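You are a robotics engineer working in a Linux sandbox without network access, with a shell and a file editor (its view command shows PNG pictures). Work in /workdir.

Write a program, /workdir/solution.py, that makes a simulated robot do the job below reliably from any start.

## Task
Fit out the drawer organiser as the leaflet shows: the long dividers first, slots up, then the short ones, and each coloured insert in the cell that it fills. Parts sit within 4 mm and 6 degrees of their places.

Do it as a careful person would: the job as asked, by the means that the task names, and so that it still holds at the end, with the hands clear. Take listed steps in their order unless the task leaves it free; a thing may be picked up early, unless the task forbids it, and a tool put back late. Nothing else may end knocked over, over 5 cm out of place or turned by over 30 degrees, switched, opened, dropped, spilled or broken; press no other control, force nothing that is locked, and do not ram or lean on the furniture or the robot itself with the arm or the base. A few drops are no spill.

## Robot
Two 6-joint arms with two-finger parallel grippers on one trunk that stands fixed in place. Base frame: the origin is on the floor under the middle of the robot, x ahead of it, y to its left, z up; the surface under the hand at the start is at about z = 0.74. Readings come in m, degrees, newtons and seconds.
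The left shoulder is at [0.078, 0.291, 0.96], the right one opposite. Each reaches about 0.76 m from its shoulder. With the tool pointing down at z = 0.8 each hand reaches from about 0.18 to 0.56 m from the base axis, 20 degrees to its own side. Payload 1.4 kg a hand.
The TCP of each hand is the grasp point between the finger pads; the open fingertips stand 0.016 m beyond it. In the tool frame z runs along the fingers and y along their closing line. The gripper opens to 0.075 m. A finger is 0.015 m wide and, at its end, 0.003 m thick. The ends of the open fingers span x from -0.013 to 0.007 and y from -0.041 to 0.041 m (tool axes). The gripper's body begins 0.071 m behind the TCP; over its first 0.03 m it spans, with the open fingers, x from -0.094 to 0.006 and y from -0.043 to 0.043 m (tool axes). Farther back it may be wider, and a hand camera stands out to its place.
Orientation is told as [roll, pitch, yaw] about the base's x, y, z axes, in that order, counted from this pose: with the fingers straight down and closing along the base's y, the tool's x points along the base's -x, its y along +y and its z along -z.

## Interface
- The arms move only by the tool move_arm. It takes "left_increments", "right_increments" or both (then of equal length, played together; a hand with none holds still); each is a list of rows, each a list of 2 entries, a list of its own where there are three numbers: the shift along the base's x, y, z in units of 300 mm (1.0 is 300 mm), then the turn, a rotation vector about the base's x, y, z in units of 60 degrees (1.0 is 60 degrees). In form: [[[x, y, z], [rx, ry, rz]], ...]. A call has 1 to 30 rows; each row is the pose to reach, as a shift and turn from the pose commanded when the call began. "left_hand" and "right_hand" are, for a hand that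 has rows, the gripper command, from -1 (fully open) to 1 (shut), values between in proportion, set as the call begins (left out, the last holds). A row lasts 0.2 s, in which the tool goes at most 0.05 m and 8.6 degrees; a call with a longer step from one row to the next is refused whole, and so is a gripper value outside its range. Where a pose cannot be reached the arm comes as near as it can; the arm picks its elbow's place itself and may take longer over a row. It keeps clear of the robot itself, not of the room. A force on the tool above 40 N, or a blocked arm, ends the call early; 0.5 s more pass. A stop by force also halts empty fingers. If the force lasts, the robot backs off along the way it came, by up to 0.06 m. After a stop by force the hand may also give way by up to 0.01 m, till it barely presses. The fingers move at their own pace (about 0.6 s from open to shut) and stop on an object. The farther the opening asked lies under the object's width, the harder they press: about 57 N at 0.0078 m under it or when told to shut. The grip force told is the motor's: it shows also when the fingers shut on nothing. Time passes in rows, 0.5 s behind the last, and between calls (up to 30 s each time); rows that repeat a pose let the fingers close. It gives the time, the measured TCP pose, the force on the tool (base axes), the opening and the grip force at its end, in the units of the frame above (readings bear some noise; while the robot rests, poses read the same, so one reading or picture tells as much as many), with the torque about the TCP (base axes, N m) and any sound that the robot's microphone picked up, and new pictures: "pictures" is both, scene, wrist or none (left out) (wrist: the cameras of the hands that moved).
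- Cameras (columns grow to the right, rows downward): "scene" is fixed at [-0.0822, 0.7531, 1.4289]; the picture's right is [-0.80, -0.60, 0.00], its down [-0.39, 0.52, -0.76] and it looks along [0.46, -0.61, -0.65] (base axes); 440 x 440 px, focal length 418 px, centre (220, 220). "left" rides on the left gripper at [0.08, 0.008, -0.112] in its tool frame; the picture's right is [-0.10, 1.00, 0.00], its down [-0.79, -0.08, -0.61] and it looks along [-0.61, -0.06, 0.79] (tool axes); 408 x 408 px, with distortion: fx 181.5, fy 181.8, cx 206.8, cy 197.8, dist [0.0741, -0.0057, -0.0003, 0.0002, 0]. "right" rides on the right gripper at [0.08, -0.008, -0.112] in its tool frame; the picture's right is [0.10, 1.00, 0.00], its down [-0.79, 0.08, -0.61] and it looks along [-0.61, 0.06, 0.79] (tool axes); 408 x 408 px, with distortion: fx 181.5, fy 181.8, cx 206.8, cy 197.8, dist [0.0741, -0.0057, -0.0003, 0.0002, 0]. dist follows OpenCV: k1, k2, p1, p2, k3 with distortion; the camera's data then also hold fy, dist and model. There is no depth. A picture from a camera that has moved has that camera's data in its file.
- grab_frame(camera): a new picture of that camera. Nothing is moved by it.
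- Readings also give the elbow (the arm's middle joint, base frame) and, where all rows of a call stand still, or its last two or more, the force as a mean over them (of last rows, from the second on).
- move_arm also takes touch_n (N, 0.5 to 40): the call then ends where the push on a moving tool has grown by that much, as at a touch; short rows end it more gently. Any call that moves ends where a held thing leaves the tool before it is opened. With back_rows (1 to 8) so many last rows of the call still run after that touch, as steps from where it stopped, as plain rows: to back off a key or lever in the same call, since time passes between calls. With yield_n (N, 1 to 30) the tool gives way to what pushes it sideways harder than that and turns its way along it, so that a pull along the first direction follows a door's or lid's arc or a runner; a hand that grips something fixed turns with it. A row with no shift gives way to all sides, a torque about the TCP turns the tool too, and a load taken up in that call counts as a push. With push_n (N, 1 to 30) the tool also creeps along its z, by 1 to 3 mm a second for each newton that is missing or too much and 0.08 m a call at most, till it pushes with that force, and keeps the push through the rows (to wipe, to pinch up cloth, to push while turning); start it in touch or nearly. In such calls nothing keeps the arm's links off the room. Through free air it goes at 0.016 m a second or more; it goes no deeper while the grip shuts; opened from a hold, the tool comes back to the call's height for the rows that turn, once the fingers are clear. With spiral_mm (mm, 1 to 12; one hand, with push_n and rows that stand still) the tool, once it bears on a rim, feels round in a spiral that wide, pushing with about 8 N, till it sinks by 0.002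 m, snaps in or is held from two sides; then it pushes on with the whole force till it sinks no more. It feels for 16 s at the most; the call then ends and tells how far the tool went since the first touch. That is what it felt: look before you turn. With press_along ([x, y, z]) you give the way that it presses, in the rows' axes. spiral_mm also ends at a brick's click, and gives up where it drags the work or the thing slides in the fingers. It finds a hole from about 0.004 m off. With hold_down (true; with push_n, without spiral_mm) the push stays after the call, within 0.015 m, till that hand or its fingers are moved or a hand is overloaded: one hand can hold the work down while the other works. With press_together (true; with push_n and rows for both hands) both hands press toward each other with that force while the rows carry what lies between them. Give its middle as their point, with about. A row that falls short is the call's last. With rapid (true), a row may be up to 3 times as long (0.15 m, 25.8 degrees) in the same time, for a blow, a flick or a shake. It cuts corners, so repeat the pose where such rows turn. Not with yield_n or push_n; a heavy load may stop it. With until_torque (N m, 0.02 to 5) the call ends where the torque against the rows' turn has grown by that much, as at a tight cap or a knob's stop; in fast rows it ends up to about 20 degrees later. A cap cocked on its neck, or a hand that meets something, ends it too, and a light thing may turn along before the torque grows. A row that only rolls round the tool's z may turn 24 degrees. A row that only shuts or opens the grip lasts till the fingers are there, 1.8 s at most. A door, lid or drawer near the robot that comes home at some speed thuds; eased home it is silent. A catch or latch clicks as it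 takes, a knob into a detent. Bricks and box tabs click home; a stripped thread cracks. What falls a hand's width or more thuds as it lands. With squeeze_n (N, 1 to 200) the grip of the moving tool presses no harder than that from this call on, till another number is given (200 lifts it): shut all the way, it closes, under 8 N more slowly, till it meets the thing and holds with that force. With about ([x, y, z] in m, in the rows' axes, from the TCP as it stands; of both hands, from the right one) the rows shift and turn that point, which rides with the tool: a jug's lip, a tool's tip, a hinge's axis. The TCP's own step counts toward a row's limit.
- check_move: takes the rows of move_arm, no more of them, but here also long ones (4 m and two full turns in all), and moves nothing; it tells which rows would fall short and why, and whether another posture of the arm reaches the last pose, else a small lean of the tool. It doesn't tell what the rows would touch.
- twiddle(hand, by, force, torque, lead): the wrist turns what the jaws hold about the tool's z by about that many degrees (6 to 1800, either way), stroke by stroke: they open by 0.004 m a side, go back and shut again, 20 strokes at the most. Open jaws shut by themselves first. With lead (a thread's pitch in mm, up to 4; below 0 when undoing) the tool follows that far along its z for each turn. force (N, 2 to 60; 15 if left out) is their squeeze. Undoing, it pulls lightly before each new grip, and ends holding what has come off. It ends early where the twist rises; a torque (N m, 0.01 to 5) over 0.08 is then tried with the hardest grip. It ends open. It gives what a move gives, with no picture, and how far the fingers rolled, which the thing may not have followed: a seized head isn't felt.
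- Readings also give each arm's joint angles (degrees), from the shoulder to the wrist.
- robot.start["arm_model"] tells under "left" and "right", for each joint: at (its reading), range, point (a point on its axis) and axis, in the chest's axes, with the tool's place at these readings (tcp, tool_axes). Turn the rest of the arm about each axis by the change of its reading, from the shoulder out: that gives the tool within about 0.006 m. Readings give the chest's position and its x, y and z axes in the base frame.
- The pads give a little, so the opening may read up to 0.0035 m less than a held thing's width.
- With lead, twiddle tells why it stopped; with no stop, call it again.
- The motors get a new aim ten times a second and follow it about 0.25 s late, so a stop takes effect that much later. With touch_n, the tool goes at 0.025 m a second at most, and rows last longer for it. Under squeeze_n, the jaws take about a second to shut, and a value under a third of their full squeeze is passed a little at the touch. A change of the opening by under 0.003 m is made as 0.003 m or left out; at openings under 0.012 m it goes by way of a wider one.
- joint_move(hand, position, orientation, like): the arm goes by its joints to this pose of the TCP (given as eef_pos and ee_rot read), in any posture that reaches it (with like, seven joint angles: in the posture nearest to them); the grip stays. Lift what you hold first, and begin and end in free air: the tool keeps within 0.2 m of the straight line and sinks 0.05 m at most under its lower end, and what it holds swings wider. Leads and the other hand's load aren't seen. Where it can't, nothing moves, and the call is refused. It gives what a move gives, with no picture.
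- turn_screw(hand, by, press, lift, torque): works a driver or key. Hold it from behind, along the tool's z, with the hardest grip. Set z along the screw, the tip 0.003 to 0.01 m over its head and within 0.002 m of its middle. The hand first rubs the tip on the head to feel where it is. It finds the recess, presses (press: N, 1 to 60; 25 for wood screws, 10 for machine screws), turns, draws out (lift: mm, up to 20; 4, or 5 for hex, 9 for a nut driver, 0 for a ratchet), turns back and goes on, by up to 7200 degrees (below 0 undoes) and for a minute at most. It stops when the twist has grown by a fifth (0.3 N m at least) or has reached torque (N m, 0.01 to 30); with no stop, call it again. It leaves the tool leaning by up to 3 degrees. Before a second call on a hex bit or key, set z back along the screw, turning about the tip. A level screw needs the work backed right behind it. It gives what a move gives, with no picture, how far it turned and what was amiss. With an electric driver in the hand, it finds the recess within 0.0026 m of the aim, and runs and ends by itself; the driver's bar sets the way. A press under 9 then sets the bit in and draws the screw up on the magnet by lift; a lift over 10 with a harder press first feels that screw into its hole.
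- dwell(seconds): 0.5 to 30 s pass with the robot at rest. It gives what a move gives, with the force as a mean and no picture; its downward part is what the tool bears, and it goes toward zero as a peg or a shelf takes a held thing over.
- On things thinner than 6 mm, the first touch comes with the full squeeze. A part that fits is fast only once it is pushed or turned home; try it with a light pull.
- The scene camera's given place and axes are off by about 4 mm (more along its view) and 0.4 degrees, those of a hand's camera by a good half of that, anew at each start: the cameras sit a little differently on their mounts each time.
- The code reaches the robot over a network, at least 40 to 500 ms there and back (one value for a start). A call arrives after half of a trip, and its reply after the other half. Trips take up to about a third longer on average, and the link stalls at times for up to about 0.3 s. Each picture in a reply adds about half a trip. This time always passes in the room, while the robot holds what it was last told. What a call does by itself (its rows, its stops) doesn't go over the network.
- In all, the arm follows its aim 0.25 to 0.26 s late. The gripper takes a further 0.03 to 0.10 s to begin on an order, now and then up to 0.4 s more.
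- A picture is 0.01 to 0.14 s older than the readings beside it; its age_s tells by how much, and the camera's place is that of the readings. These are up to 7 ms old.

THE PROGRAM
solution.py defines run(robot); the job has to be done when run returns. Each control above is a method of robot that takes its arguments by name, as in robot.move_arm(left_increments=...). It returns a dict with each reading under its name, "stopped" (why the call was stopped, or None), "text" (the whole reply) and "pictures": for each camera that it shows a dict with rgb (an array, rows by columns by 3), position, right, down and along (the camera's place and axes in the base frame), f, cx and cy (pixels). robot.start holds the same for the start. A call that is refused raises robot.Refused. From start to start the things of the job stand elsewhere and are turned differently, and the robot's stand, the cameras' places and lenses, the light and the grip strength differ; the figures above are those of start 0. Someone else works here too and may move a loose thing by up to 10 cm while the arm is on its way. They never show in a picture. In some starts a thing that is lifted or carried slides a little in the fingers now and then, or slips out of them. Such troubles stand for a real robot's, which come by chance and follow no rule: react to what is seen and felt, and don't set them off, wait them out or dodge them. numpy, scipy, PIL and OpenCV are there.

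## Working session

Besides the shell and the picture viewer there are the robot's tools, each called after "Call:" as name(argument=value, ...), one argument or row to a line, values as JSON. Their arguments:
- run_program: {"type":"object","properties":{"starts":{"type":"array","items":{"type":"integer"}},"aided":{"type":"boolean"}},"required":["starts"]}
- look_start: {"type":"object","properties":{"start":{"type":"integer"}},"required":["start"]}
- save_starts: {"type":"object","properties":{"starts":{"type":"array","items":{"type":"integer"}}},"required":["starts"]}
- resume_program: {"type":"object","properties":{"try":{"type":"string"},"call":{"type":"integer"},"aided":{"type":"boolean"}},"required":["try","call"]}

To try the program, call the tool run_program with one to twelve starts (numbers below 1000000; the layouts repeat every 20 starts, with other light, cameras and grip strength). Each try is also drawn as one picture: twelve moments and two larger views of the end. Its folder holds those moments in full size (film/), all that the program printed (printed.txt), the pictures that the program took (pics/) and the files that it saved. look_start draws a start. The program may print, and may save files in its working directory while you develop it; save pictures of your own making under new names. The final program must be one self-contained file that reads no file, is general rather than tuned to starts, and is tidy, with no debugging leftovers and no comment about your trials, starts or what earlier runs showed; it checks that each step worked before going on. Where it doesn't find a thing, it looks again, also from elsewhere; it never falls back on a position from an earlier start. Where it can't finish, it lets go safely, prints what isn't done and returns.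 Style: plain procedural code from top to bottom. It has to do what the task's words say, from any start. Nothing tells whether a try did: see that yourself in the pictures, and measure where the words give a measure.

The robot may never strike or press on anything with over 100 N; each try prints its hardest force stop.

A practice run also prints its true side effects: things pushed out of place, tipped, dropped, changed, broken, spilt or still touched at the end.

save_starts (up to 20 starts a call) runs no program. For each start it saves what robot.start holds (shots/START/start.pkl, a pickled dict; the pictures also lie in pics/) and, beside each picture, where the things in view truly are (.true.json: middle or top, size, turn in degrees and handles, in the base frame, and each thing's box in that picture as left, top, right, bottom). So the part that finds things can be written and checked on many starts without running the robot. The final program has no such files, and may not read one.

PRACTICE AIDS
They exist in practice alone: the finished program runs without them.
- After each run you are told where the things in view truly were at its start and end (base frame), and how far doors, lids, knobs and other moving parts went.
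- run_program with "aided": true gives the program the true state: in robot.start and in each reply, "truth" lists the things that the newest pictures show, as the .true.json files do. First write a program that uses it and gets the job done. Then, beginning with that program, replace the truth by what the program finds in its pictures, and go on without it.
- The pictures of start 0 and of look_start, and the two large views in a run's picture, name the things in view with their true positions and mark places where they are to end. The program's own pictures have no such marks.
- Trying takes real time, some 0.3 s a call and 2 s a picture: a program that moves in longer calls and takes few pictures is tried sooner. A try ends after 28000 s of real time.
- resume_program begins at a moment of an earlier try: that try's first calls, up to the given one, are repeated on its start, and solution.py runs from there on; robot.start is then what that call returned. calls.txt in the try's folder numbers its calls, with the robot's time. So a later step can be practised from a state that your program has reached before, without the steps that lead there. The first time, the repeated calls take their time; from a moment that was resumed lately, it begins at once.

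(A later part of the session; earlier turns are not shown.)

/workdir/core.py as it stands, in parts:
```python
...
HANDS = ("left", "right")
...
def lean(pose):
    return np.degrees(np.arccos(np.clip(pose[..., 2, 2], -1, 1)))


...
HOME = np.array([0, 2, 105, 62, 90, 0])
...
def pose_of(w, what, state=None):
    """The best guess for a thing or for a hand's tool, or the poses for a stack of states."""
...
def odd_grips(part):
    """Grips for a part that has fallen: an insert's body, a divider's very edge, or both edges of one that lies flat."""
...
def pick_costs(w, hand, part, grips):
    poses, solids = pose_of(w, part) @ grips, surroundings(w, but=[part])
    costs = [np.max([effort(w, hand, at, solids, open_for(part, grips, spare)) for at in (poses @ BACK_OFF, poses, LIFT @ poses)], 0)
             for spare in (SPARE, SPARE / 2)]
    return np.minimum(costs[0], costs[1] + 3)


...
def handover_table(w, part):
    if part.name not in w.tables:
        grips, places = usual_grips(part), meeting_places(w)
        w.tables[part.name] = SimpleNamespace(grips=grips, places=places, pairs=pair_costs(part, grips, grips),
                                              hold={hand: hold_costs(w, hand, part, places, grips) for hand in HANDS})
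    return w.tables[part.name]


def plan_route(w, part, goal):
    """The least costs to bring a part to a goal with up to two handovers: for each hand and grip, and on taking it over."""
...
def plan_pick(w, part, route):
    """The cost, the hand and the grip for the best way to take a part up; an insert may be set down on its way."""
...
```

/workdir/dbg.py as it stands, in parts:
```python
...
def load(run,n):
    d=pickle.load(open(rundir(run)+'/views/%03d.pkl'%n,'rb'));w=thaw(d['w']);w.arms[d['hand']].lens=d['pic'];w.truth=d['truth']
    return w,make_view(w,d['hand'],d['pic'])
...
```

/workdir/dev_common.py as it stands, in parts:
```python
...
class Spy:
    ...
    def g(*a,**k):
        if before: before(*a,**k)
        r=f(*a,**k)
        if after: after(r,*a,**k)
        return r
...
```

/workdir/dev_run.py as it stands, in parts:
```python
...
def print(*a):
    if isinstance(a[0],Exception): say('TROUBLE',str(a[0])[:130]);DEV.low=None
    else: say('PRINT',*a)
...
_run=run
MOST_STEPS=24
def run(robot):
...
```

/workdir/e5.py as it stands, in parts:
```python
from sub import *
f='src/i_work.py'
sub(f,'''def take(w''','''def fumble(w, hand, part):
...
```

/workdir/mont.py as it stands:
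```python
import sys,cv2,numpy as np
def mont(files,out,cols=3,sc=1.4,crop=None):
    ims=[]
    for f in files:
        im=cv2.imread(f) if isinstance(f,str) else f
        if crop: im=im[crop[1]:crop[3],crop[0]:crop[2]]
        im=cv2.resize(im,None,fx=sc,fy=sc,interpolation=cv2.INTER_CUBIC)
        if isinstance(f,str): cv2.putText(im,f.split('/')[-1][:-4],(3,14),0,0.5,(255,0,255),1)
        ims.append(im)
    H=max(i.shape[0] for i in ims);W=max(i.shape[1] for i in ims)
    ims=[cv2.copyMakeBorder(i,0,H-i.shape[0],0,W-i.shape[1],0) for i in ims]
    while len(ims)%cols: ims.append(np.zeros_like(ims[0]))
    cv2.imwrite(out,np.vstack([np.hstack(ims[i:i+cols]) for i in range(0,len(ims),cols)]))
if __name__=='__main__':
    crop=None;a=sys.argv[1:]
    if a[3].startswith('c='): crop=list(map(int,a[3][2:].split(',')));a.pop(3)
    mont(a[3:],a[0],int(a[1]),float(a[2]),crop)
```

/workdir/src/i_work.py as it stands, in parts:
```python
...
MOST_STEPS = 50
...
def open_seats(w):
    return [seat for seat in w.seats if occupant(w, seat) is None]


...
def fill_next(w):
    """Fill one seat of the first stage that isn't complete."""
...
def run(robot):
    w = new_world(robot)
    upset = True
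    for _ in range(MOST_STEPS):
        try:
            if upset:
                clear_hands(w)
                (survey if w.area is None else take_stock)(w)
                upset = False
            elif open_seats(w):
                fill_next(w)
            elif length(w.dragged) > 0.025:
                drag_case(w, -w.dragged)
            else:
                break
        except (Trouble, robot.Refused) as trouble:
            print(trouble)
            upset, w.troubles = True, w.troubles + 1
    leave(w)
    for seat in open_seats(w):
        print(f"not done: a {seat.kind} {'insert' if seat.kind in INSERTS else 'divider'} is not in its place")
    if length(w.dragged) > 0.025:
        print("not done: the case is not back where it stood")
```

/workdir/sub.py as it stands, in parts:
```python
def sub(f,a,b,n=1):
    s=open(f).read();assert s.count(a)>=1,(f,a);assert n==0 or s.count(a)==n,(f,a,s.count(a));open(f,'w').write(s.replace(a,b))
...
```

```bash
cd /workdir && cat dbg.py; cat > t46.py <<'E'
from dbg import *
import time
for run,n,i in [('029_start3',25,3),('029_start4',26,0),('029_start6',23,1),('029_start7',22,1),('029_start9',23,0),('029_start15',37,'red')]:
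    w,v=load(run,n);part=w.dividers[i] if not isinstance(i,str) else w.kinds[i][0];w.tables={}
    for h in HANDS: w.arms[h].q=HOME.astype(float)
    seat=[s for s in w.seats if s.kind==part.name][0]
    t=time.time();route=plan_route(w,part,seat.goals[0]);c,h,g=plan_pick(w,part,route)
    print(run,part.name,pose_of(w,part)[:3,3],'lean',lean(pose_of(w,part)).round(),'cost',c,h,g[:3,3]*1e3,g[:3,2],'t',round(time.time()-t))
    for h in HANDS:
        print('   ',h,'usual',np.sort(pick_costs(w,h,part,handover_table(w,part).grips))[:3],'odd',np.sort(pick_costs(w,h,part,odd_grips(part)))[:3])
E
python3 t46.py
```

```text
import core,pickle,cv2,numpy as np,glob,sys,time
from core import *
from mont import mont
np.set_printoptions(precision=3,suppress=True,linewidth=180)
SH={'case':case_shape(),'rack':rack_shape(),'long':divider_shape('long'),'short':divider_shape('short'),**{c:insert_shape(c) for c in INSERTS}}
LENS=pickle.load(open('/workdir/shots/0/start.pkl','rb'))['pictures']
def thaw(w):
    for t in w.things: t.shape=SH[t.name]
    for h in HANDS: w.arms[h].lens=LENS[h]
    return w
def rundir(r): return glob.glob(f'/workdir/runs/{r}*')[0]
def load(run,n):
    d=pickle.load(open(rundir(run)+'/views/%03d.pkl'%n,'rb'));w=thaw(d['w']);w.arms[d['hand']].lens=d['pic'];w.truth=d['truth']
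    return w,make_view(w,d['hand'],d['pic'])
def overlay(w,view,things=None,sc=2,mask=False,gamma=.8):
    im=cv2.resize((255*(view.lens['rgb'][...,::-1]/255.)**gamma).astype(np.uint8),None,fx=sc,fy=sc,interpolation=cv2.INTER_CUBIC)
    for t in w.things if things is None else things:
        if not is_found(t): continue
        p=sight(w,view.hand,t)[0];e=visible_edges(w,view,[t],p)
        for x,y in (project(view.lens,carry(p,e.points))+.5)*sc-.5: cv2.circle(im,(int(round(x)),int(round(y))),1 if sc>2 else 0,(255,255,0),-1)
    if mask:
        f=cv2.resize(view.free,None,fx=sc,fy=sc);im[cv2.Canny((f>.5).astype(np.uint8)*255,50,100)>0]=(255,0,255)
    return im[:int(280*sc)]
def labels(v,sc=2):
    c=v.colours;lab=c['red'][...,None]*[0,0,255]+c['green'][...,None]*[0,200,0]+c['blue'][...,None]*[255,0,0]+c['yellow'][...,None]*[0,255,255]+c['wood'][...,None]*[160,200,230]
    return cv2.resize(np.clip(lab*v.free[...,None],0,255).astype(np.uint8)[:280],None,fx=sc,fy=sc)
def fmt(t): return '[%s | %s]'%(' '.join('%.1f'%(v*1e3) for v in t[:3]),' '.join('%.2f'%v for v in np.degrees(t[3:])))
if __name__=='__main__':
    run,sc=sys.argv[1],float(sys.argv[2]);ims=[]
    for a in sys.argv[3:]:
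        w,v=load(run,int(a.rstrip('lr')));im=labels(v,sc) if a[-1]=='l' else overlay(w,v,[] if a[-1]=='r' else None,sc=sc);cv2.putText(im,a+' '+v.hand,(4,16),0,.6,(255,0,255),2);ims.append(im)
    mont(ims,'v/a.png',min(len(ims),int(1700/408/sc)),1)
029_start3 short [0.426 0.177 0.764] lean 0.0 cost 0.3161588278534587 left [15.  0.  9.] [ 0.242  0.    -0.97 ] t 3
    left usual [0.096 0.097 0.098] odd [0.019 0.021 0.024]
    right usual [4.368 4.744 5.052] odd [5.54  inf  inf]
029_start4 long [0.398 0.537 0.749] lean 102.0 cost 21.08543803046431 left [ 15. -14.   0.] [ 0.5    0.866 -0.   ] t 4
    left usual [inf inf inf] odd [7.268 7.271 7.275]
    right usual [inf inf inf] odd [inf inf inf]
029_start6 long [0.517 0.18  0.764] lean 0.0 cost 15.776478541221302 left [30.  0. 25.] [-0.259  0.    -0.966] t 4
    left usual [inf inf inf] odd [8.284 8.326 8.335]
    right usual [inf inf inf] odd [inf inf inf]
029_start7 long [0.468 0.221 0.774] lean 0.0 cost 6.312535865516248 left [135.   0.   9.] [-0.242  0.    -0.97 ] t 4
    left usual [0.85  1.245 3.366] odd [0.031 0.057 0.125]
    right usual [inf inf inf] odd [inf inf inf]
029_start9 long [ 0.399 -0.007  0.749] lean 90.0 cost 12.371820641996575 left [-45.  14.   0.] [ 0.5   -0.866 -0.   ] t 5
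    left usual [inf inf inf] odd [3.055 3.055 3.055]
    right usual [inf inf inf] odd [3.011 3.013 3.02 ]Traceback (most recent call last):
  File "/workdir/t46.py", line 7, in <module>
    t=time.time();route=plan_route(w,part,seat.goals[0]);c,h,g=plan_pick(w,part,route)
                                                               ~~~~~~~~~^^^^^^^^^^^^^^
  File "/workdir/core.py", line 1593, in plan_pick
    costs = pick_costs(w, hand, part, grips) + 0.5 * grip_cost(grips) + onward
            ~~~~~~~~~~^^^^^^^^^^^^^^^^^^^^^^
  File "/workdir/core.py", line 1506, in pick_costs
    poses, solids = pose_of(w, part) @ grips, surroundings(w, but=[part])
                    ~~~~~~~^^^^^^^^^
  File "/workdir/core.py", line 456, in pose_of
    return pose_of(w, what.parent, state) @ what.pose @ from_twist(state[..., what.slot])
           ~~~~~~~~~~~~~~~~~~~~~~~~~~~~~~~^~~~~~~~~~~
ValueError: matmul: Input operand 1 does not have enough dimensions (has 0, gufunc core with signature (n?,k),(k,m?)->(n?,m?) requires 1)
```

```bash
cd /workdir && cp -r src src_ctx7 && python3 - <<'E'
from sub import *
sub('src/i_work.py','''    for _ in range(MOST_STEPS):
        try:
            if upset:''','''    for steps_left in range(MOST_STEPS, 0, -1):
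        try:
            if upset:''')
sub('src/i_work.py','''            elif open_seats(w):
                fill_next(w)''','''            elif open_seats(w) and steps_left > 5:
                fill_next(w)''')
E
sed -i 's/^MOST_STEPS=24/MOST_STEPS=32/' dev_run.py
python3 build.py dev_common.py dev_run.py && python3 -c "import ast;ast.parse(open('solution.py').read())" && grep -c dev_drop solution.py; grep -n "steps_left" solution.py; cat summ.py
```

```text
0
2041:    for steps_left in range(MOST_STEPS, 0, -1):
2047:            elif open_seats(w) and steps_left > 5:
import sys,glob,re
# python3 summ.py RUN [starts] : one line per start
for d in sorted(glob.glob(f'runs/{sys.argv[1]}_start*'),key=lambda d:int(d.split('start')[1])):
    if sys.argv[2:] and d.split('start')[1] not in sys.argv[2:]: continue
    out=[];cur=None;ns=0;dragging=False;last=None
    for l in open(d+'/log.txt'):
        m=re.match(r' *(\d+) +(.*)',l)
        if not m:
            if 'Error' in l or 'Refused' in l or 'Trouble' in l: out.append('!!'+l.strip()[:90])
            continue
        n,t=m.groups();a=t.split()
        if not a: continue
        if a[0]=='LOWER': cur=[a[1][0]+a[1][-1]+a[2][0].upper(),0,0,n];up=True
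        elif a[0]=='feet' and cur and a[1]=='move':
            z=(float(a[4])+float(a[8]))/2
            if z>74 and not up: up=True
            if z<67 and up: up=False;cur[1]+=1
            if z<50.5 and last is not None and last>=50.5: cur[2]+=1
            last=z
        elif a[0]=='LOWERED': out.append('%s%s'%(cur[0],'' if cur[1]<=1 else '(%d/%d@%s)'%tuple(cur[1:])));cur=None
        elif a[0]=='HANDOVER': out.append('>')
        elif a[0]=='DRAGGED': out.append('drag%.0f'%(float(a[1])*1e3));dragging=False
        elif a[0]=='TROUBLE':
            s='[%s%s]'%('%s %d/%d '%tuple(cur[:3]) if cur else '',re.sub('the |arm |part |hand ','',t[8:].split('{')[0])[:70].strip());cur=None
            if not out or out[-1].split('@')[0]!=s: out.append(s+'@'+n)
        elif a[0]=='MOVED' and dragging: pass
        elif a[0]=='DRAG': dragging=True
        elif a[0] in('MOVED','FOUND','SETDOWN'): out.append('{%s}@%s'%(re.sub(' +',' ',t)[:90],n))
        elif a[0] in('RESULT','PRINT'): out.append(t)
        elif a[0]=='NOT': ns+=1
        elif a[0]=='real': out.append('| %s calls, %ss, ns%d'%(n,a[2],ns))
    print(d.split('/')[1],' '.join(out))
```

Call:
run_program(
  starts=[42,43,44,45,46,47,48,49,50,51,52,58],
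  aided=true,
)

```text
start 42: the program ran to its end; ended at 884 s after 556 calls; force stops 0; side effects: none; picture: runs/030_start42/film.png
truly, at the start (base frame, m): bamboo case middle [0.572, -0.169, 0.769], turned 0.0 degrees; long divider middle [0.536, 0.314, 0.774], turned 3.0 degrees; long divider middle [0.539, 0.267, 0.774], turned -177.0 degrees; short divider middle [0.541, 0.219, 0.774], turned 3.0 degrees; short divider middle [0.544, 0.171, 0.774], turned 3.0 degrees; short divider middle [0.546, 0.123, 0.774], turned -177.0 degrees; red insert middle [0.545, -0.407, 0.783], turned 73.0 degrees; yellow insert middle [0.687, -0.519, 0.783], turned 128.0 degrees; green insert middle [0.451, -0.551, 0.783], turned -21.0 degrees; blue insert middle [0.675, -0.422, 0.783], turned 12.0 degrees; divider board middle [0.541, 0.219, 0.752], turned -87.0 degrees
truly, at the end (base frame, m): bamboo case middle [0.57, -0.164, 0.769], turned 1.0 degrees; long divider middle [0.57, -0.146, 0.773], turned 1.0 degrees; long divider middle [0.57, -0.221, 0.773], turned 1.0 degrees; short divider middle [0.626, -0.164, 0.773], turned 91.0 degrees; short divider middle [0.47, -0.166, 0.773], turned 90.0 degrees; short divider middle [0.541, -0.165, 0.773], turned 91.0 degrees; red insert middle [0.44, -0.1, 0.782], turned -180.0 degrees; yellow insert middle [0.582, -0.182, 0.782], turned -179.0 degrees; green insert middle [0.678, -0.248, 0.782], turned 1.0 degrees; blue insert middle [0.505, -0.25, 0.782], turned 0.0 degrees; divider board middle [0.541, 0.219, 0.752], turned -87.0 degrees; bin board middle [0.575, -0.498, 0.744], turned -94.0 degrees

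start 43: the program ran to its end; ended at 711 s after 464 calls; force stops 0; side effects: none; picture: runs/030_start43/film.png
truly, at the start (base frame, m): bamboo case middle [0.414, -0.024, 0.769], turned -92.0 degrees; long divider middle [0.399, 0.408, 0.774], turned 7.0 degrees; long divider middle [0.405, 0.361, 0.774], turned -173.0 degrees; short divider middle [0.41, 0.313, 0.774], turned 7.0 degrees; short divider middle [0.416, 0.265, 0.774], turned 7.0 degrees; short divider middle [0.421, 0.218, 0.774], turned -173.0 degrees; red insert middle [0.407, -0.355, 0.783], turned -172.0 degrees; yellow insert middle [0.538, -0.363, 0.783], turned 46.0 degrees; green insert middle [0.288, -0.454, 0.778], turned -56.0 degrees; blue insert middle [0.512, -0.259, 0.783], turned -17.0 degrees; divider board middle [0.41, 0.313, 0.752], turned -83.0 degrees; bin board middle [0.444, -0.374, 0.744], turned -80.0 degrees; leaflet middle [0.715, -0.03, 0.873], turned -86.0 degrees
truly, at the end (base frame, m): bamboo case middle [0.414, -0.024, 0.769], turned -92.0 degrees; long divider middle [0.433, -0.025, 0.773], turned -92.0 degrees; long divider middle [0.358, -0.022, 0.773], turned -92.0 degrees; short divider middle [0.417, 0.076, 0.773], turned -2.0 degrees; short divider middle [0.415, 0.005, 0.773], turned -2.0 degrees; short divider middle [0.413, -0.08, 0.773], turned -2.0 degrees; red insert middle [0.484, 0.102, 0.782], turned -91.0 degrees; yellow insert middle [0.396, -0.036, 0.782], turned 88.0 degrees; green insert middle [0.327, -0.129, 0.782], turned 88.0 degrees; blue insert middle [0.332, 0.043, 0.782], turned 89.0 degrees; divider board middle [0.41, 0.313, 0.752], turned -83.0 degrees; bin board middle [0.444, -0.374, 0.744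], turned -80.0 degrees

start 44: the program ran to its end; ended at 1013 s after 559 calls; force stops 0; side effects: none; picture: runs/030_start44/film.png
truly, at the start (base frame, m): bamboo case middle [0.402, 0.073, 0.769], turned -5.0 degrees; long divider middle [0.402, 0.493, 0.774], turned 0.0 degrees; long divider middle [0.402, 0.445, 0.774], turned -180.0 degrees; short divider middle [0.402, 0.397, 0.774], turned 0.0 degrees; short divider middle [0.402, 0.349, 0.774], turned 0.0 degrees; short divider middle [0.402, 0.301, 0.774], turned -180.0 degrees; red insert middle [0.42, -0.36, 0.783], turned 1.0 degrees; yellow insert middle [0.506, -0.316, 0.783], turned 111.0 degrees; green insert middle [0.342, -0.372, 0.783], turned 104.0 degrees; blue insert middle [0.472, -0.157, 0.783], turned 159.0 degrees; bin board middle [0.402, -0.267, 0.744], turned -83.0 degrees; divider board middle [0.402, 0.397, 0.752], turned -90.0 degrees
truly, at the end (base frame, m): bamboo case middle [0.459, -0.054, 0.769], turned 30.0 degrees; long divider middle [0.487, -0.103, 0.773], turned 30.0 degrees; long divider middle [0.45, -0.038, 0.773], turned 30.0 degrees; short divider middle [0.434, -0.069, 0.773], turned 120.0 degrees; short divider middle [0.508, -0.026, 0.773], turned 120.0 degrees; short divider middle [0.372, -0.104, 0.773], turned 120.0 degrees; red insert middle [0.314, -0.062, 0.782], turned -150.0 degrees; yellow insert middle [0.48, -0.064, 0.782], turned -150.0 degrees; green insert middle [0.595, -0.073, 0.782], turned -150.0 degrees; blue insert middle [0.446, -0.158, 0.782], turned -151.0 degrees; bin board middle [0.441, -0.341, 0.744], turned -74.0 degrees; divider board middle [0.402, 0.396, 0.752], turned -90.0 degrees

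start 45: the program ran to its end; ended at 1325 s after 681 calls; force stops 0; side effects: none; picture: runs/030_start45/film.png
truly, at the start (base frame, m): bamboo case middle [0.428, -0.035, 0.769], turned 85.0 degrees; long divider middle [0.412, 0.406, 0.774], turned 7.0 degrees; long divider middle [0.417, 0.358, 0.774], turned -173.0 degrees; short divider middle [0.423, 0.311, 0.774], turned 7.0 degrees; short divider middle [0.428, 0.263, 0.774], turned 7.0 degrees; short divider middle [0.434, 0.215, 0.774], turned -173.0 degrees; red insert middle [0.476, -0.287, 0.783], turned 143.0 degrees; yellow insert middle [0.557, -0.427, 0.782], turned 135.0 degrees; green insert middle [0.291, -0.399, 0.782], turned 13.0 degrees; blue insert middle [0.454, -0.485, 0.781], turned 78.0 degrees; bin board middle [0.425, -0.354, 0.744], turned -93.0 degrees; divider board middle [0.423, 0.311, 0.752], turned -83.0 degrees
truly, at the end (base frame, m): bamboo case middle [0.422, -0.033, 0.769], turned 83.0 degrees; long divider middle [0.478, -0.039, 0.773], turned 83.0 degrees; long divider middle [0.404, -0.03, 0.773], turned 83.0 degrees; short divider middle [0.419, -0.062, 0.773], turned 173.0 degrees; short divider middle [0.429, 0.023, 0.773], turned 173.0 degrees; short divider middle [0.41, -0.132, 0.773], turned 173.0 degrees; red insert middle [0.34, -0.153, 0.782], turned -97.0 degrees; yellow insert middle [0.442, -0.021, 0.782], turned -96.0 degrees; green insert middle [0.518, 0.065, 0.782], turned 84.0 degrees; blue insert middle [0.498, -0.108, 0.782], turned 83.0 degrees; divider board middle [0.423, 0.31, 0.752], turned -84.0 degrees; bin board middle [0.425, -0.354, 0.744], turned -93.0 degrees; leaflet middle [0.725, -0.101, 0.873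], turned -98.0 degrees

start 46: the program ran to its end; ended at 738 s after 442 calls; force stops 0; side effects: none; picture: runs/030_start46/film.png
truly, at the start (base frame, m): bamboo case middle [0.52, 0.041, 0.769], turned -174.0 degrees; long divider middle [0.512, 0.431, 0.774], turned 5.0 degrees; long divider middle [0.516, 0.383, 0.774], turned -175.0 degrees; short divider middle [0.521, 0.335, 0.774], turned 5.0 degrees; short divider middle [0.526, 0.287, 0.774], turned 5.0 degrees; short divider middle [0.53, 0.24, 0.774], turned -175.0 degrees; red insert middle [0.484, -0.229, 0.783], turned -95.0 degrees; yellow insert middle [0.62, -0.363, 0.783], turned -24.0 degrees; green insert middle [0.485, -0.374, 0.783], turned -98.0 degrees; blue insert middle [0.584, -0.219, 0.783], turned 125.0 degrees; bin board middle [0.556, -0.294, 0.744], turned -76.0 degrees; divider board middle [0.521, 0.335, 0.752], turned -85.0 degrees
truly, at the end (base frame, m): bamboo case middle [0.524, 0.041, 0.769], turned -174.0 degrees; long divider middle [0.525, 0.022, 0.773], turned -174.0 degrees; long divider middle [0.517, 0.096, 0.773], turned -174.0 degrees; short divider middle [0.552, 0.044, 0.773], turned -84.0 degrees; short divider middle [0.623, 0.051, 0.773], turned -84.0 degrees; short divider middle [0.468, 0.035, 0.773], turned -84.0 degrees; red insert middle [0.658, -0.011, 0.782], turned -173.0 degrees; yellow insert middle [0.506, 0.058, 0.782], turned 6.0 degrees; green insert middle [0.408, 0.114, 0.782], turned 6.0 degrees; blue insert middle [0.578, 0.132, 0.782], turned -175.0 degrees; divider board middle [0.521, 0.335, 0.752], turned -84.0 degrees; bin board middle [0.556, -0.294, 0.744], turned -76.0 degrees

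start 47: the program ran to its end; ended at 610 s after 396 calls; force stops 0; side effects: none; picture: runs/030_start47/film.png
truly, at the start (base frame, m): bamboo case middle [0.461, -0.054, 0.769], turned -172.0 degrees; long divider middle [0.485, 0.386, 0.774], turned -4.0 degrees; long divider middle [0.481, 0.338, 0.774], turned 176.0 degrees; short divider middle [0.478, 0.29, 0.774], turned -4.0 degrees; short divider middle [0.474, 0.242, 0.774], turned -4.0 degrees; short divider middle [0.471, 0.195, 0.774], turned 176.0 degrees; red insert middle [0.454, -0.261, 0.783], turned -166.0 degrees; yellow insert middle [0.57, -0.309, 0.783], turned 25.0 degrees; green insert middle [0.333, -0.36, 0.782], turned 43.0 degrees; blue insert middle [0.428, -0.424, 0.783], turned -152.0 degrees; divider board middle [0.478, 0.29, 0.752], turned -94.0 degrees; bin board middle [0.473, -0.361, 0.744], turned -104.0 degrees
truly, at the end (base frame, m): bamboo case middle [0.461, -0.054, 0.769], turned -172.0 degrees; long divider middle [0.464, -0.072, 0.773], turned -172.0 degrees; long divider middle [0.454, 0.002, 0.773], turned -172.0 degrees; short divider middle [0.49, -0.05, 0.773], turned -82.0 degrees; short divider middle [0.56, -0.04, 0.773], turned -82.0 degrees; short divider middle [0.405, -0.061, 0.773], turned -82.0 degrees; red insert middle [0.599, -0.1, 0.782], turned -173.0 degrees; yellow insert middle [0.447, -0.037, 0.782], turned 8.0 degrees; green insert middle [0.345, 0.014, 0.782], turned 8.0 degrees; blue insert middle [0.512, 0.038, 0.782], turned -172.0 degrees; divider board middle [0.478, 0.29, 0.752], turned -94.0 degrees; bin board middle [0.473, -0.361, 0.744], turned -104.0 degrees

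start 48: the program ran to its end; ended at 1057 s after 555 calls; force stops 0; side effects: none; picture: runs/030_start48/film.png
truly, at the start (base frame, m): bamboo case middle [0.524, -0.088, 0.769], turned -94.0 degrees; long divider middle [0.441, 0.322, 0.774], turned 2.0 degrees; long divider middle [0.442, 0.274, 0.774], turned -178.0 degrees; short divider middle [0.444, 0.226, 0.774], turned 2.0 degrees; short divider middle [0.445, 0.178, 0.774], turned 2.0 degrees; short divider middle [0.446, 0.13, 0.774], turned -178.0 degrees; red insert middle [0.393, -0.373, 0.783], turned -85.0 degrees; yellow insert middle [0.498, -0.499, 0.783], turned -180.0 degrees; green insert middle [0.343, -0.483, 0.783], turned -106.0 degrees; blue insert middle [0.476, -0.317, 0.783], turned 5.0 degrees; bin board middle [0.458, -0.428, 0.744], turned -85.0 degrees; divider board middle [0.444, 0.226, 0.752], turned -88.0 degrees
truly, at the end (base frame, m): bamboo case middle [0.521, -0.093, 0.769], turned -97.0 degrees; long divider middle [0.465, -0.086, 0.773], turned -96.0 degrees; long divider middle [0.54, -0.095, 0.773], turned -96.0 degrees; short divider middle [0.532, 0.006, 0.773], turned -7.0 degrees; short divider middle [0.524, -0.064, 0.773], turned -7.0 degrees; short divider middle [0.514, -0.149, 0.773], turned -7.0 degrees; red insert middle [0.6, 0.028, 0.782], turned -97.0 degrees; yellow insert middle [0.5, -0.106, 0.782], turned -97.0 degrees; green insert middle [0.425, -0.19, 0.782], turned 83.0 degrees; blue insert middle [0.445, -0.019, 0.782], turned 84.0 degrees; divider board middle [0.443, 0.226, 0.752], turned -88.0 degrees; bin board middle [0.458, -0.428, 0.744], turned -85.0 degrees

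start 49: the program ran to its end; ended at 624 s after 443 calls; force stops 0; side effects: none; picture: runs/030_start49/film.png
truly, at the start (base frame, m): bamboo case middle [0.395, 0.009, 0.769], turned 11.0 degrees; long divider middle [0.438, 0.431, 0.774], turned -17.0 degrees; long divider middle [0.424, 0.386, 0.774], turned 163.0 degrees; short divider middle [0.41, 0.34, 0.774], turned -17.0 degrees; short divider middle [0.396, 0.294, 0.774], turned -17.0 degrees; short divider middle [0.382, 0.248, 0.774], turned 163.0 degrees; red insert middle [0.432, -0.238, 0.783], turned -104.0 degrees; yellow insert middle [0.462, -0.379, 0.783], turned 96.0 degrees; green insert middle [0.298, -0.407, 0.781], turned 173.0 degrees; blue insert middle [0.353, -0.326, 0.783], turned 178.0 degrees; divider board middle [0.41, 0.34, 0.752], turned -107.0 degrees; bin board middle [0.444, -0.342, 0.744], turned -97.0 degrees; leaflet middle [0.718, 0.01, 0.873], turned -90.0 degrees
truly, at the end (base frame, m): bamboo case middle [0.395, 0.009, 0.769], turned 11.0 degrees; long divider middle [0.392, 0.027, 0.773], turned 11.0 degrees; long divider middle [0.406, -0.046, 0.773], turned 11.0 degrees; short divider middle [0.367, 0.003, 0.773], turned 101.0 degrees; short divider middle [0.45, 0.02, 0.773], turned 101.0 degrees; short divider middle [0.297, -0.01, 0.773], turned 101.0 degrees; red insert middle [0.258, 0.048, 0.782], turned 11.0 degrees; yellow insert middle [0.413, -0.007, 0.782], turned -169.0 degrees; green insert middle [0.516, -0.052, 0.782], turned 11.0 degrees; blue insert middle [0.348, -0.087, 0.782], turned -170.0 degrees; divider board middle [0.41, 0.34, 0.752], turned -107.0 degrees; bin board middle [0.444, -0.342, 0.744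], turned -97.0 degrees

start 50: the program ran to its end; ended at 935 s after 549 calls; force stops 0; side effects: none; picture: runs/030_start50/film.png
truly, at the start (base frame, m): bamboo case middle [0.556, -0.174, 0.769], turned -4.0 degrees; long divider middle [0.567, 0.313, 0.774], turned -8.0 degrees; long divider middle [0.561, 0.265, 0.774], turned 172.0 degrees; short divider middle [0.554, 0.218, 0.774], turned -8.0 degrees; short divider middle [0.548, 0.17, 0.774], turned -8.0 degrees; short divider middle [0.542, 0.122, 0.774], turned 172.0 degrees; red insert middle [0.534, -0.368, 0.783], turned -98.0 degrees; yellow insert middle [0.671, -0.522, 0.783], turned 144.0 degrees; green insert middle [0.557, -0.542, 0.783], turned -49.0 degrees; blue insert middle [0.672, -0.379, 0.783], turned -25.0 degrees; divider board middle [0.554, 0.218, 0.752], turned -98.0 degrees; bin board middle [0.581, -0.445, 0.744], turned -89.0 degrees
truly, at the end (base frame, m): bamboo case middle [0.555, -0.176, 0.769], turned -4.0 degrees; long divider middle [0.556, -0.158, 0.773], turned -4.0 degrees; long divider middle [0.551, -0.232, 0.773], turned -4.0 degrees; short divider middle [0.611, -0.181, 0.773], turned 86.0 degrees; short divider middle [0.456, -0.169, 0.773], turned 85.0 degrees; short divider middle [0.526, -0.174, 0.773], turned 86.0 degrees; red insert middle [0.432, -0.101, 0.782], turned -4.0 degrees; yellow insert middle [0.568, -0.197, 0.782], turned 176.0 degrees; green insert middle [0.656, -0.268, 0.782], turned -5.0 degrees; blue insert middle [0.483, -0.256, 0.782], turned -6.0 degrees; divider board middle [0.554, 0.218, 0.752], turned -98.0 degrees; bin board middle [0.581, -0.445, 0.744], turned -89.0 degrees

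start 51: the program ran to its end; ended at 693 s after 411 calls; force stops 0; side effects: none; picture: runs/030_start51/film.png
truly, at the start (base frame, m): bamboo case middle [0.404, -0.096, 0.769], turned -178.0 degrees; long divider middle [0.436, 0.331, 0.774], turned -2.0 degrees; long divider middle [0.434, 0.283, 0.774], turned 178.0 degrees; short divider middle [0.433, 0.235, 0.774], turned -2.0 degrees; short divider middle [0.432, 0.187, 0.774], turned -2.0 degrees; short divider middle [0.43, 0.139, 0.774], turned 178.0 degrees; red insert middle [0.304, -0.326, 0.783], turned -140.0 degrees; yellow insert middle [0.498, -0.529, 0.783], turned 62.0 degrees; green insert middle [0.317, -0.504, 0.783], turned 29.0 degrees; blue insert middle [0.51, -0.416, 0.783], turned 175.0 degrees; divider board middle [0.433, 0.235, 0.752], turned -92.0 degrees; bin board middle [0.406, -0.419, 0.744], turned -107.0 degrees; leaflet middle [0.718, -0.09, 0.873], turned -90.0 degrees
truly, at the end (base frame, m): bamboo case middle [0.404, -0.096, 0.769], turned -178.0 degrees; long divider middle [0.406, -0.116, 0.773], turned -178.0 degrees; long divider middle [0.403, -0.041, 0.773], turned -178.0 degrees; short divider middle [0.348, -0.099, 0.773], turned -88.0 degrees; short divider middle [0.433, -0.096, 0.773], turned -88.0 degrees; short divider middle [0.504, -0.093, 0.773], turned -88.0 degrees; red insert middle [0.536, -0.157, 0.782], turned -179.0 degrees; yellow insert middle [0.391, -0.08, 0.782], turned -177.0 degrees; green insert middle [0.295, -0.018, 0.782], turned 3.0 degrees; blue insert middle [0.466, -0.01, 0.782], turned -178.0 degrees; divider board middle [0.433, 0.235, 0.752], turned -92.0 degrees; bin board middle [0.406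, -0.419, 0.744], turned -107.0 degrees; leaflet middle [0.718, -0.09, 0.873], turned -90.0 degrees

start 52: the program ran to its end; ended at 852 s after 464 calls; force stops 0; side effects: none; picture: runs/030_start52/film.png
truly, at the start (base frame, m): bamboo case middle [0.504, -0.035, 0.769], turned -93.0 degrees; long divider middle [0.481, 0.384, 0.774], turned -1.0 degrees; long divider middle [0.48, 0.336, 0.774], turned 179.0 degrees; short divider middle [0.479, 0.288, 0.774], turned -1.0 degrees; short divider middle [0.478, 0.24, 0.774], turned -1.0 degrees; short divider middle [0.477, 0.192, 0.774], turned 179.0 degrees; red insert middle [0.403, -0.299, 0.783], turned -136.0 degrees; yellow insert middle [0.473, -0.479, 0.783], turned 3.0 degrees; green insert middle [0.339, -0.402, 0.783], turned 10.0 degrees; blue insert middle [0.585, -0.397, 0.78], turned -94.0 degrees; bin board middle [0.442, -0.384, 0.744], turned -87.0 degrees; divider board middle [0.479, 0.288, 0.752], turned -91.0 degrees
truly, at the end (base frame, m): bamboo case middle [0.425, -0.058, 0.769], turned -94.0 degrees; long divider middle [0.444, -0.06, 0.773], turned -94.0 degrees; long divider middle [0.369, -0.055, 0.773], turned -94.0 degrees; short divider middle [0.432, 0.041, 0.773], turned -4.0 degrees; short divider middle [0.427, -0.03, 0.773], turned -4.0 degrees; short divider middle [0.422, -0.115, 0.773], turned -4.0 degrees; red insert middle [0.499, 0.066, 0.782], turned -94.0 degrees; yellow insert middle [0.405, -0.07, 0.782], turned 87.0 degrees; green insert middle [0.334, -0.16, 0.782], turned 88.0 degrees; blue insert middle [0.345, 0.011, 0.782], turned -94.0 degrees; divider board middle [0.479, 0.288, 0.752], turned -91.0 degrees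; bin board middle [0.442, -0.384, 0.744], turned -87.0 degrees

start 58: the program ran to its end; ended at 664 s after 435 calls; force stops 0; side effects: none; picture: runs/030_start58/film.png
truly, at the start (base frame, m): bamboo case middle [0.426, 0.031, 0.769], turned -90.0 degrees; long divider middle [0.428, 0.456, 0.774], turned -3.0 degrees; long divider middle [0.425, 0.408, 0.774], turned 177.0 degrees; short divider middle [0.422, 0.36, 0.774], turned -3.0 degrees; short divider middle [0.419, 0.313, 0.774], turned -3.0 degrees; short divider middle [0.416, 0.265, 0.774], turned 177.0 degrees; red insert middle [0.321, -0.243, 0.783], turned -93.0 degrees; yellow insert middle [0.474, -0.349, 0.783], turned -111.0 degrees; green insert middle [0.296, -0.431, 0.781], turned -107.0 degrees; blue insert middle [0.485, -0.221, 0.783], turned -31.0 degrees; divider board middle [0.422, 0.36, 0.752], turned -93.0 degrees; bin board middle [0.377, -0.306, 0.744], turned -93.0 degrees
truly, at the end (base frame, m): bamboo case middle [0.338, 0.004, 0.769], turned -90.0 degrees; long divider middle [0.282, 0.004, 0.773], turned -90.0 degrees; long divider middle [0.357, 0.004, 0.773], turned -90.0 degrees; short divider middle [0.338, -0.052, 0.773], turned 0.0 degrees; short divider middle [0.338, 0.033, 0.773], turned 0.0 degrees; short divider middle [0.338, 0.104, 0.773], turned 0.0 degrees; red insert middle [0.403, 0.132, 0.782], turned -90.0 degrees; yellow insert middle [0.318, -0.011, 0.782], turned -90.0 degrees; green insert middle [0.253, -0.103, 0.782], turned 89.0 degrees; blue insert middle [0.254, 0.067, 0.782], turned 91.0 degrees; bin board middle [0.377, -0.306, 0.744], turned -93.0 degrees; divider board middle [0.422, 0.361, 0.752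], turned -93.0 degrees
```

```bash
cd /workdir && python3 summ.py 030
```

```text
030_start42 drag53 > l1R drag77 l0L > s3R s4L > s2R rdR {MOVED blue insert [0.675, -0.422, 0.783] 12.0 [0.619, -0.433, 0.783] 12.0}@404 [blue has moved]@405 ywR gnR beR drag-1 RESULT OK | 556 calls, 1041s, ns6
030_start43 > l1R l0L(2/2@102) s2L s3L > s4R [red has moved]@304 beR ywR gnR rdR RESULT OK | 464 calls, 901s, ns10
030_start44 l0L > > l1L(2/2@108) s4L {MOVED bamboo case [0.402, 0.073, 0.769] -5.0 [0.459, -0.054, 0.769] 30.0}@205 {MOVED red insert [0.42, -0.36, 0.783] 1.0 [0.472, -0.429, 0.783] 10.0}@205 {MOVED yellow insert [0.506, -0.316, 0.783] 111.0 [0.551, -0.374, 0.783] 119.0}@205 {MOVED green insert [0.342, -0.372, 0.783] 104.0 [0.396, -0.452, 0.783] 112.0}@205 {MOVED blue insert [0.472, -0.157, 0.783] 159.0 [0.495, -0.223, 0.783] 167.0}@205 {MOVED leaflet [0.724, 0.086, 0.873] -83.0 [0.733, 0.089, 0.873] -81.0}@205 {MOVED bin board [0.402, -0.267, 0.744] -83.0 [0.441, -0.341, 0.744] -74.0}@211 [s3L 0/0 left cannot reach]@212 > > s3L > s2R [red has moved]@367 [blue has moved]@380 ywR gnR rdR beR RESULT OK | 559 calls, 1118s, ns3
030_start45 drag77 > l0R l1L s4L > > [left missed short part]@234 drag101 > [short has moved]@281 > [short has moved]@310 > s2L > > s3L rdR beR(2/2@508) ywR(2/1@564) gnR drag5 RESULT OK | 681 calls, 1468s, ns3
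030_start46 drag95 l1L > l0R s3L s2L > s4R rdR beR ywR gnR drag-4 RESULT OK | 442 calls, 893s, ns9
030_start47 l1L > l0R s3L s2L > s4R rdR beR ywR gnR RESULT OK | 396 calls, 766s, ns1
030_start48 l0L > l1R(2/2@99) s2L s3L > s4R [red has moved]@312 drag28 beR drag53 ywR gnR rdR drag6 RESULT OK | 555 calls, 1171s, ns2
030_start49 l1L l0L s4L > > s2L > > s3L rdR beR ywR gnR RESULT OK | 443 calls, 766s, ns0
030_start50 drag26 > l1R l0L > s3R drag52 [s4L 0/0 left was stopped: stopped in row 5 (left hand): held thing left tool;]@225 {FOUND short4 [534. 50. 764.] hd 160 lean 0 off 2 160.0 0}@243 s4L(2/1@254) > s2R(3/2@330) rdR beR ywR gnR drag1 RESULT OK | 549 calls, 1082s, ns4
030_start51 l1L l0L s4R s3L(4/2@166) s2L rdR beR ywR gnR RESULT OK | 411 calls, 807s, ns2
030_start52 [case is not where it should be]@37 > l1R l0L(2/3@120) s2L s3L > s4R rdR {SETDOWN blue}@335 beR ywR gnR(2/1@417) RESULT OK | 464 calls, 968s, ns3
030_start58 [case is not where it should be]@42 l0L > l1R > > s4L s3L s2L rdR beR ywR gnR RESULT OK | 435 calls, 820s, ns2
```

View /workdir/runs/030_start44/film.png

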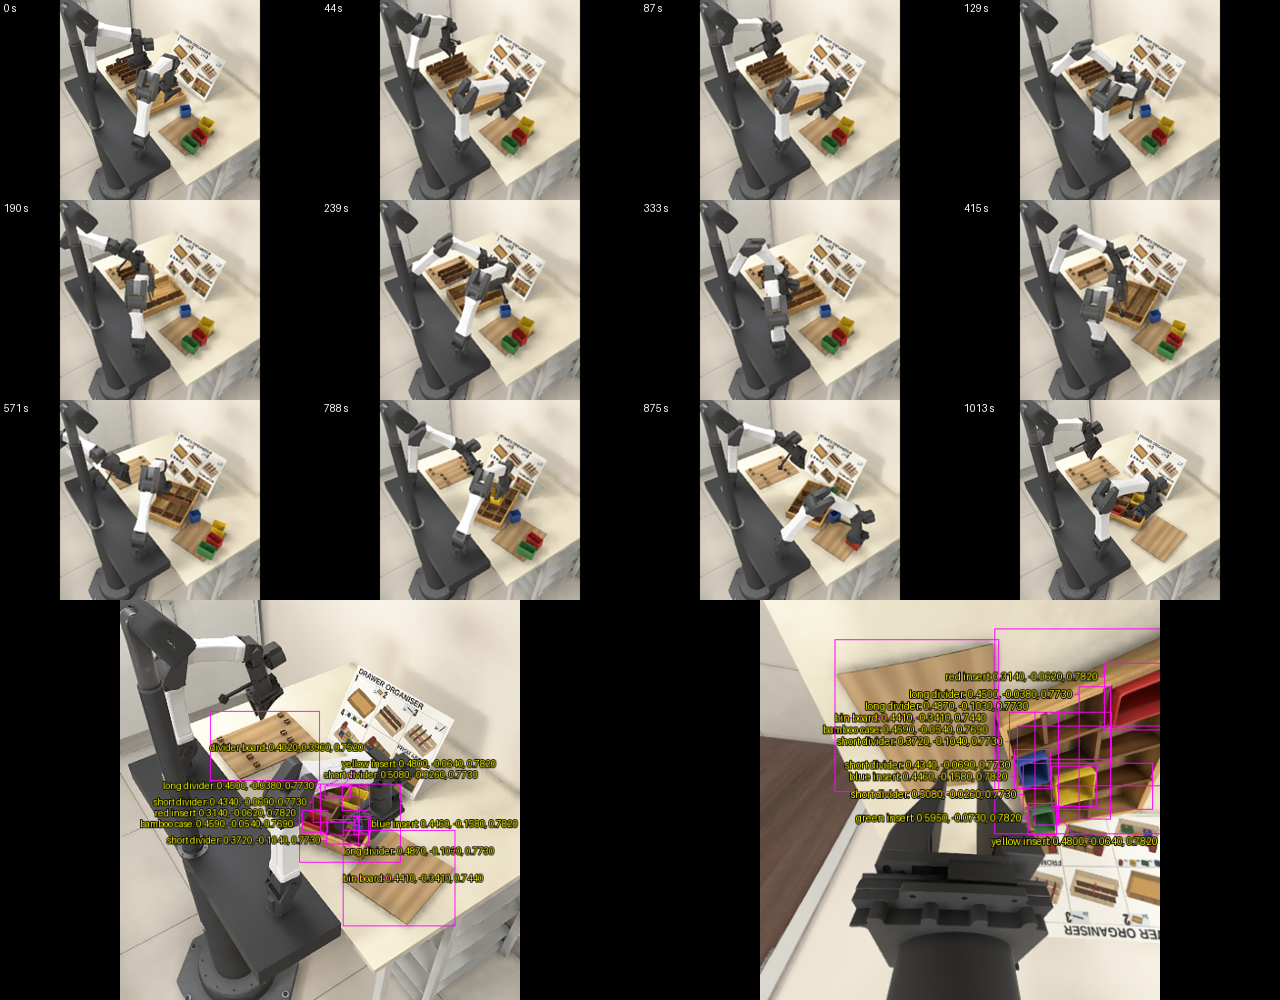

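```bash
cd /workdir && awk '$1>=178 && $1<=213' runs/030_start44/log.txt | cut -c1-170 | grep -v votes; sed -n 186,208p runs/030_start44/calls.txt | cut -c1-200
```

```text
178 snap 64 left t=328 cam [31.8 16.4 93.6]
179 snap 65 right t=328 cam [  9.8  -9.3 100.1]
179     learn case q0.77 n535 s39 [1.3 2.3 0.2 | 0.17 -0.12 -0.01]
179     learn short4 q0.59 n62 s0 [-0.0 0.0 0.0 | -0.00 0.00 -0.01]
179   feet seen l -1.3 0.3 44.1 | -1.2 -0.2 42.4
179     learn case q0.72 n609 s19 [-0.5 2.4 0.5 | 0.13 0.01 0.19]
179     learn rack q0.75 n334 s4 [0.2 0.5 0.2 | 0.03 0.01 0.01]
179     learn short4 q0.75 n184 s5 [0.2 -0.0 0.3 | 0.02 0.01 0.00]
179   feet seen r -1.1 0.2 44.4 | -1.1 -0.2 42.7
181   feet move 2.0 -2.0 0.1 | 2.0 -1.4 -0.6 F [-3.3, 3.5, 4.0] lead [ 0.4  0.9  0.3 -0.5  0.6  0.5]
182 snap 66 left t=333 cam [31.8 16.5 89.3]
183 snap 67 right t=333 cam [  9.8  -9.4 100.1]
183     learn case q0.71 n344 s42 [1.3 3.2 -0.3 | 0.17 -0.08 0.30]
183     learn short4 q0.76 n57 s0 [0.0 -0.0 -0.0 | -0.01 0.00 -0.00]
183   feet seen l -0.6 -0.1 0.8 | -0.6 -0.7 -0.6
183     learn case q0.60 n589 s5 [-0.0 -0.0 -0.1 | 0.00 0.02 -0.01]
183     learn rack q0.69 n314 s3 [-0.0 -0.1 -0.2 | -0.02 0.00 0.01]
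183     learn short4 q0.76 n113 s4 [-0.1 0.1 -0.2 | -0.00 0.02 0.01]
183   feet seen r -0.7 -0.1 0.7 | -0.7 -0.6 -0.8
190 snap 68 right t=340 cam [  9.8  -9.4 100.1]
190     learn case q0.63 n664 s5 [-0.6 -1.6 -0.2 | 0.00 0.01 0.13]
190     learn rack q0.55 n350 s0 [0.0 0.0 -0.1 | -0.01 0.00 -0.02]
190     learn short4 q0.89 n138 s3 [0.3 0.3 -0.1 | -0.16 -0.05 -0.05]
190 LOWERED [0.0 -0.0 -0.0 | 0.00 0.00 0.00]
190 TAKE left short3 45,0,9/0:0
194 snap 69 left t=348 cam [36.6 35.  94.1]
194     learn case q0.82 n193 s2 [4.2 4.5 -0.4 | 0.02 0.04 -0.18]
194     learn rack q0.80 n232 s2 [3.5 7.2 -0.2 | -0.00 -0.01 0.27]
194     learn short3 q0.82 n67 s0 [0.5 -0.0 0.0 | 0.07 -0.00 0.02]
196 snap 70 left t=350 cam [36.7 35.8 94. ]
196     learn case q0.82 n173 s2 [-0.9 -0.1 -0.4 | -0.02 0.11 0.01]
196     learn rack q0.77 n226 s1 [-0.2 0.2 0.0 | -0.00 0.00 0.02]
196     learn short3 q0.75 n148 s9 [0.2 -1.0 0.0 | -2.25 0.00 -0.03]
201 snap 71 left t=358 cam [36.7 36.2 89.1]
201     learn case q0.74 n59 s1 [-0.7 -0.6 -0.0 | -0.03 0.05 -0.09]
201     learn rack q0.65 n160 s1 [-0.3 0.1 -0.0 | -0.01 0.02 0.00]
201     learn short3 q0.64 n134 s7 [-0.7 1.1 -0.1 | 2.43 0.00 -0.05]
202   shut 0.005
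204 snap 72 left t=362 cam [36.7 36.2 96.5]
204     learn case q0.81 n242 s2 [-0.8 -0.6 0.2 | -0.07 0.06 -0.08]
204     learn rack q0.79 n273 s8 [0.4 -0.7 -0.5 | -0.01 -0.01 0.02]
204     learn short3 q0.49 n65 s3 [-0.4 1.3 0.5 | -0.39 0.21 -0.36]
204 LOWER short3 left 44,-1,5/0:0 [-29.   0.]
205 MOVED bamboo case [0.402, 0.073, 0.769] -5.0 [0.459, -0.054, 0.769] 30.0
205 MOVED red insert [0.42, -0.36, 0.783] 1.0 [0.472, -0.429, 0.783] 10.0
205 MOVED yellow insert [0.506, -0.316, 0.783] 111.0 [0.551, -0.374, 0.783] 119.0
205 MOVED green insert [0.342, -0.372, 0.783] 104.0 [0.396, -0.452, 0.783] 112.0
205 MOVED blue insert [0.472, -0.157, 0.783] 159.0 [0.495, -0.223, 0.783] 167.0
205 MOVED leaflet [0.724, 0.086, 0.873] -83.0 [0.733, 0.089, 0.873] -81.0
207 snap 73 right t=371 cam [ 13.    8.5 102.7]
207     learn case q0.79 n716 s4 [-0.8 -2.7 -0.6 | 0.19 -0.01 -0.09]
207     locate case True
207     learn rack q0.55 n51 s1 [-6.2 -0.3 -0.0 | -0.00 0.00 -0.01]
207     NOT SEEN short3
207   feet seen r 222.6 88.4 64.2 | 168.4 -63.6 79.5
209 snap 74 right t=376 cam [ 9.9 10.3 97.1]
209     learn case q0.76 n704 s9 [-0.7 0.4 -0.9 | 0.23 0.01 -0.12]
209     learn rack q0.75 n91 s1 [0.5 0.2 -0.3 | -0.03 -0.00 -0.44]
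209     NOT SEEN short3
209   feet seen r 223.1 88.2 64.2 | 169.1 -63.7 79.5
211 MOVED bin board [0.402, -0.267, 0.744] -83.0 [0.441, -0.341, 0.744] -74.0
212 snap 75 right t=380 cam [ 16.9  -3.9 109.5]
212     learn case q0.79 n778 s4 [-0.6 -1.3 0.1 | 0.02 0.01 -0.23]
212     learn rack q0.70 n203 s0 [0.1 0.1 0.2 | 0.02 0.00 0.08]
212     learn short3 q0.81 n176 s8 [6.5 3.3 -33.4 | 0.53 -13.16 -0.53]
212   feet seen r 246.7 85.7 8.2 | 179.3 -67.5 73.6
212 TROUBLE the left arm cannot reach
186 336.3 s check_move
187 337.5 s move_arm
188 337.8 s check_move
189 339.8 s move_arm
190 340.2 s grab_frame
191 342.5 s check_move
192 344.0 s move_arm
193 348.2 s move_arm
194 348.5 s grab_frame
195 350.2 s move_arm
196 350.5 s grab_frame
197 352.7 s move_arm
198 355.0 s move_arm
199 356.4 s move_arm
200 357.8 s move_arm
201 358.1 s grab_frame
202 359.9 s move_arm
203 362.4 s move_arm
204 362.8 s grab_frame
205 367.3 s move_arm
206 370.6 s move_arm
207 370.9 s grab_frame
208 375.7 s move_arm
```

```bash
cd /workdir && python3 - <<'E'
import pickle
for n in (71,72,73,74,75):
    d=pickle.load(open('runs/030_start44/views/%03d.pkl'%n,'rb'))
    print(n,[(t['centre'],t['yaw'],t['tilt']) for t in d['truth'].get('short divider',[])])
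E
python3 dbg.py 030_start44 2 71 72 72r 73 75
```

```text
71 [([0.402, 0.397, 0.774], 0.0, 0), ([0.402, 0.349, 0.774], 0.0, 0), ([0.302, 0.081, 0.773], 85.0, 0)]
72 [([0.402, 0.396, 0.774], 0.0, 0), ([0.405, 0.348, 0.819], 0.0, 8), ([0.302, 0.081, 0.773], 85.0, 0)]
73 [([0.402, 0.396, 0.774], 0.0, 0), ([0.322, 0.104, 0.812], 75.0, 19), ([0.372, -0.103, 0.773], 120.0, 0)]
74 [([0.402, 0.396, 0.774], 0.0, 0), ([0.322, 0.104, 0.812], 75.0, 19), ([0.372, -0.103, 0.773], 120.0, 0)]
75 [([0.402, 0.396, 0.774], 0.0, 0), ([0.322, 0.104, 0.812], 75.0, 19), ([0.372, -0.103, 0.773], 120.0, 0)]
```

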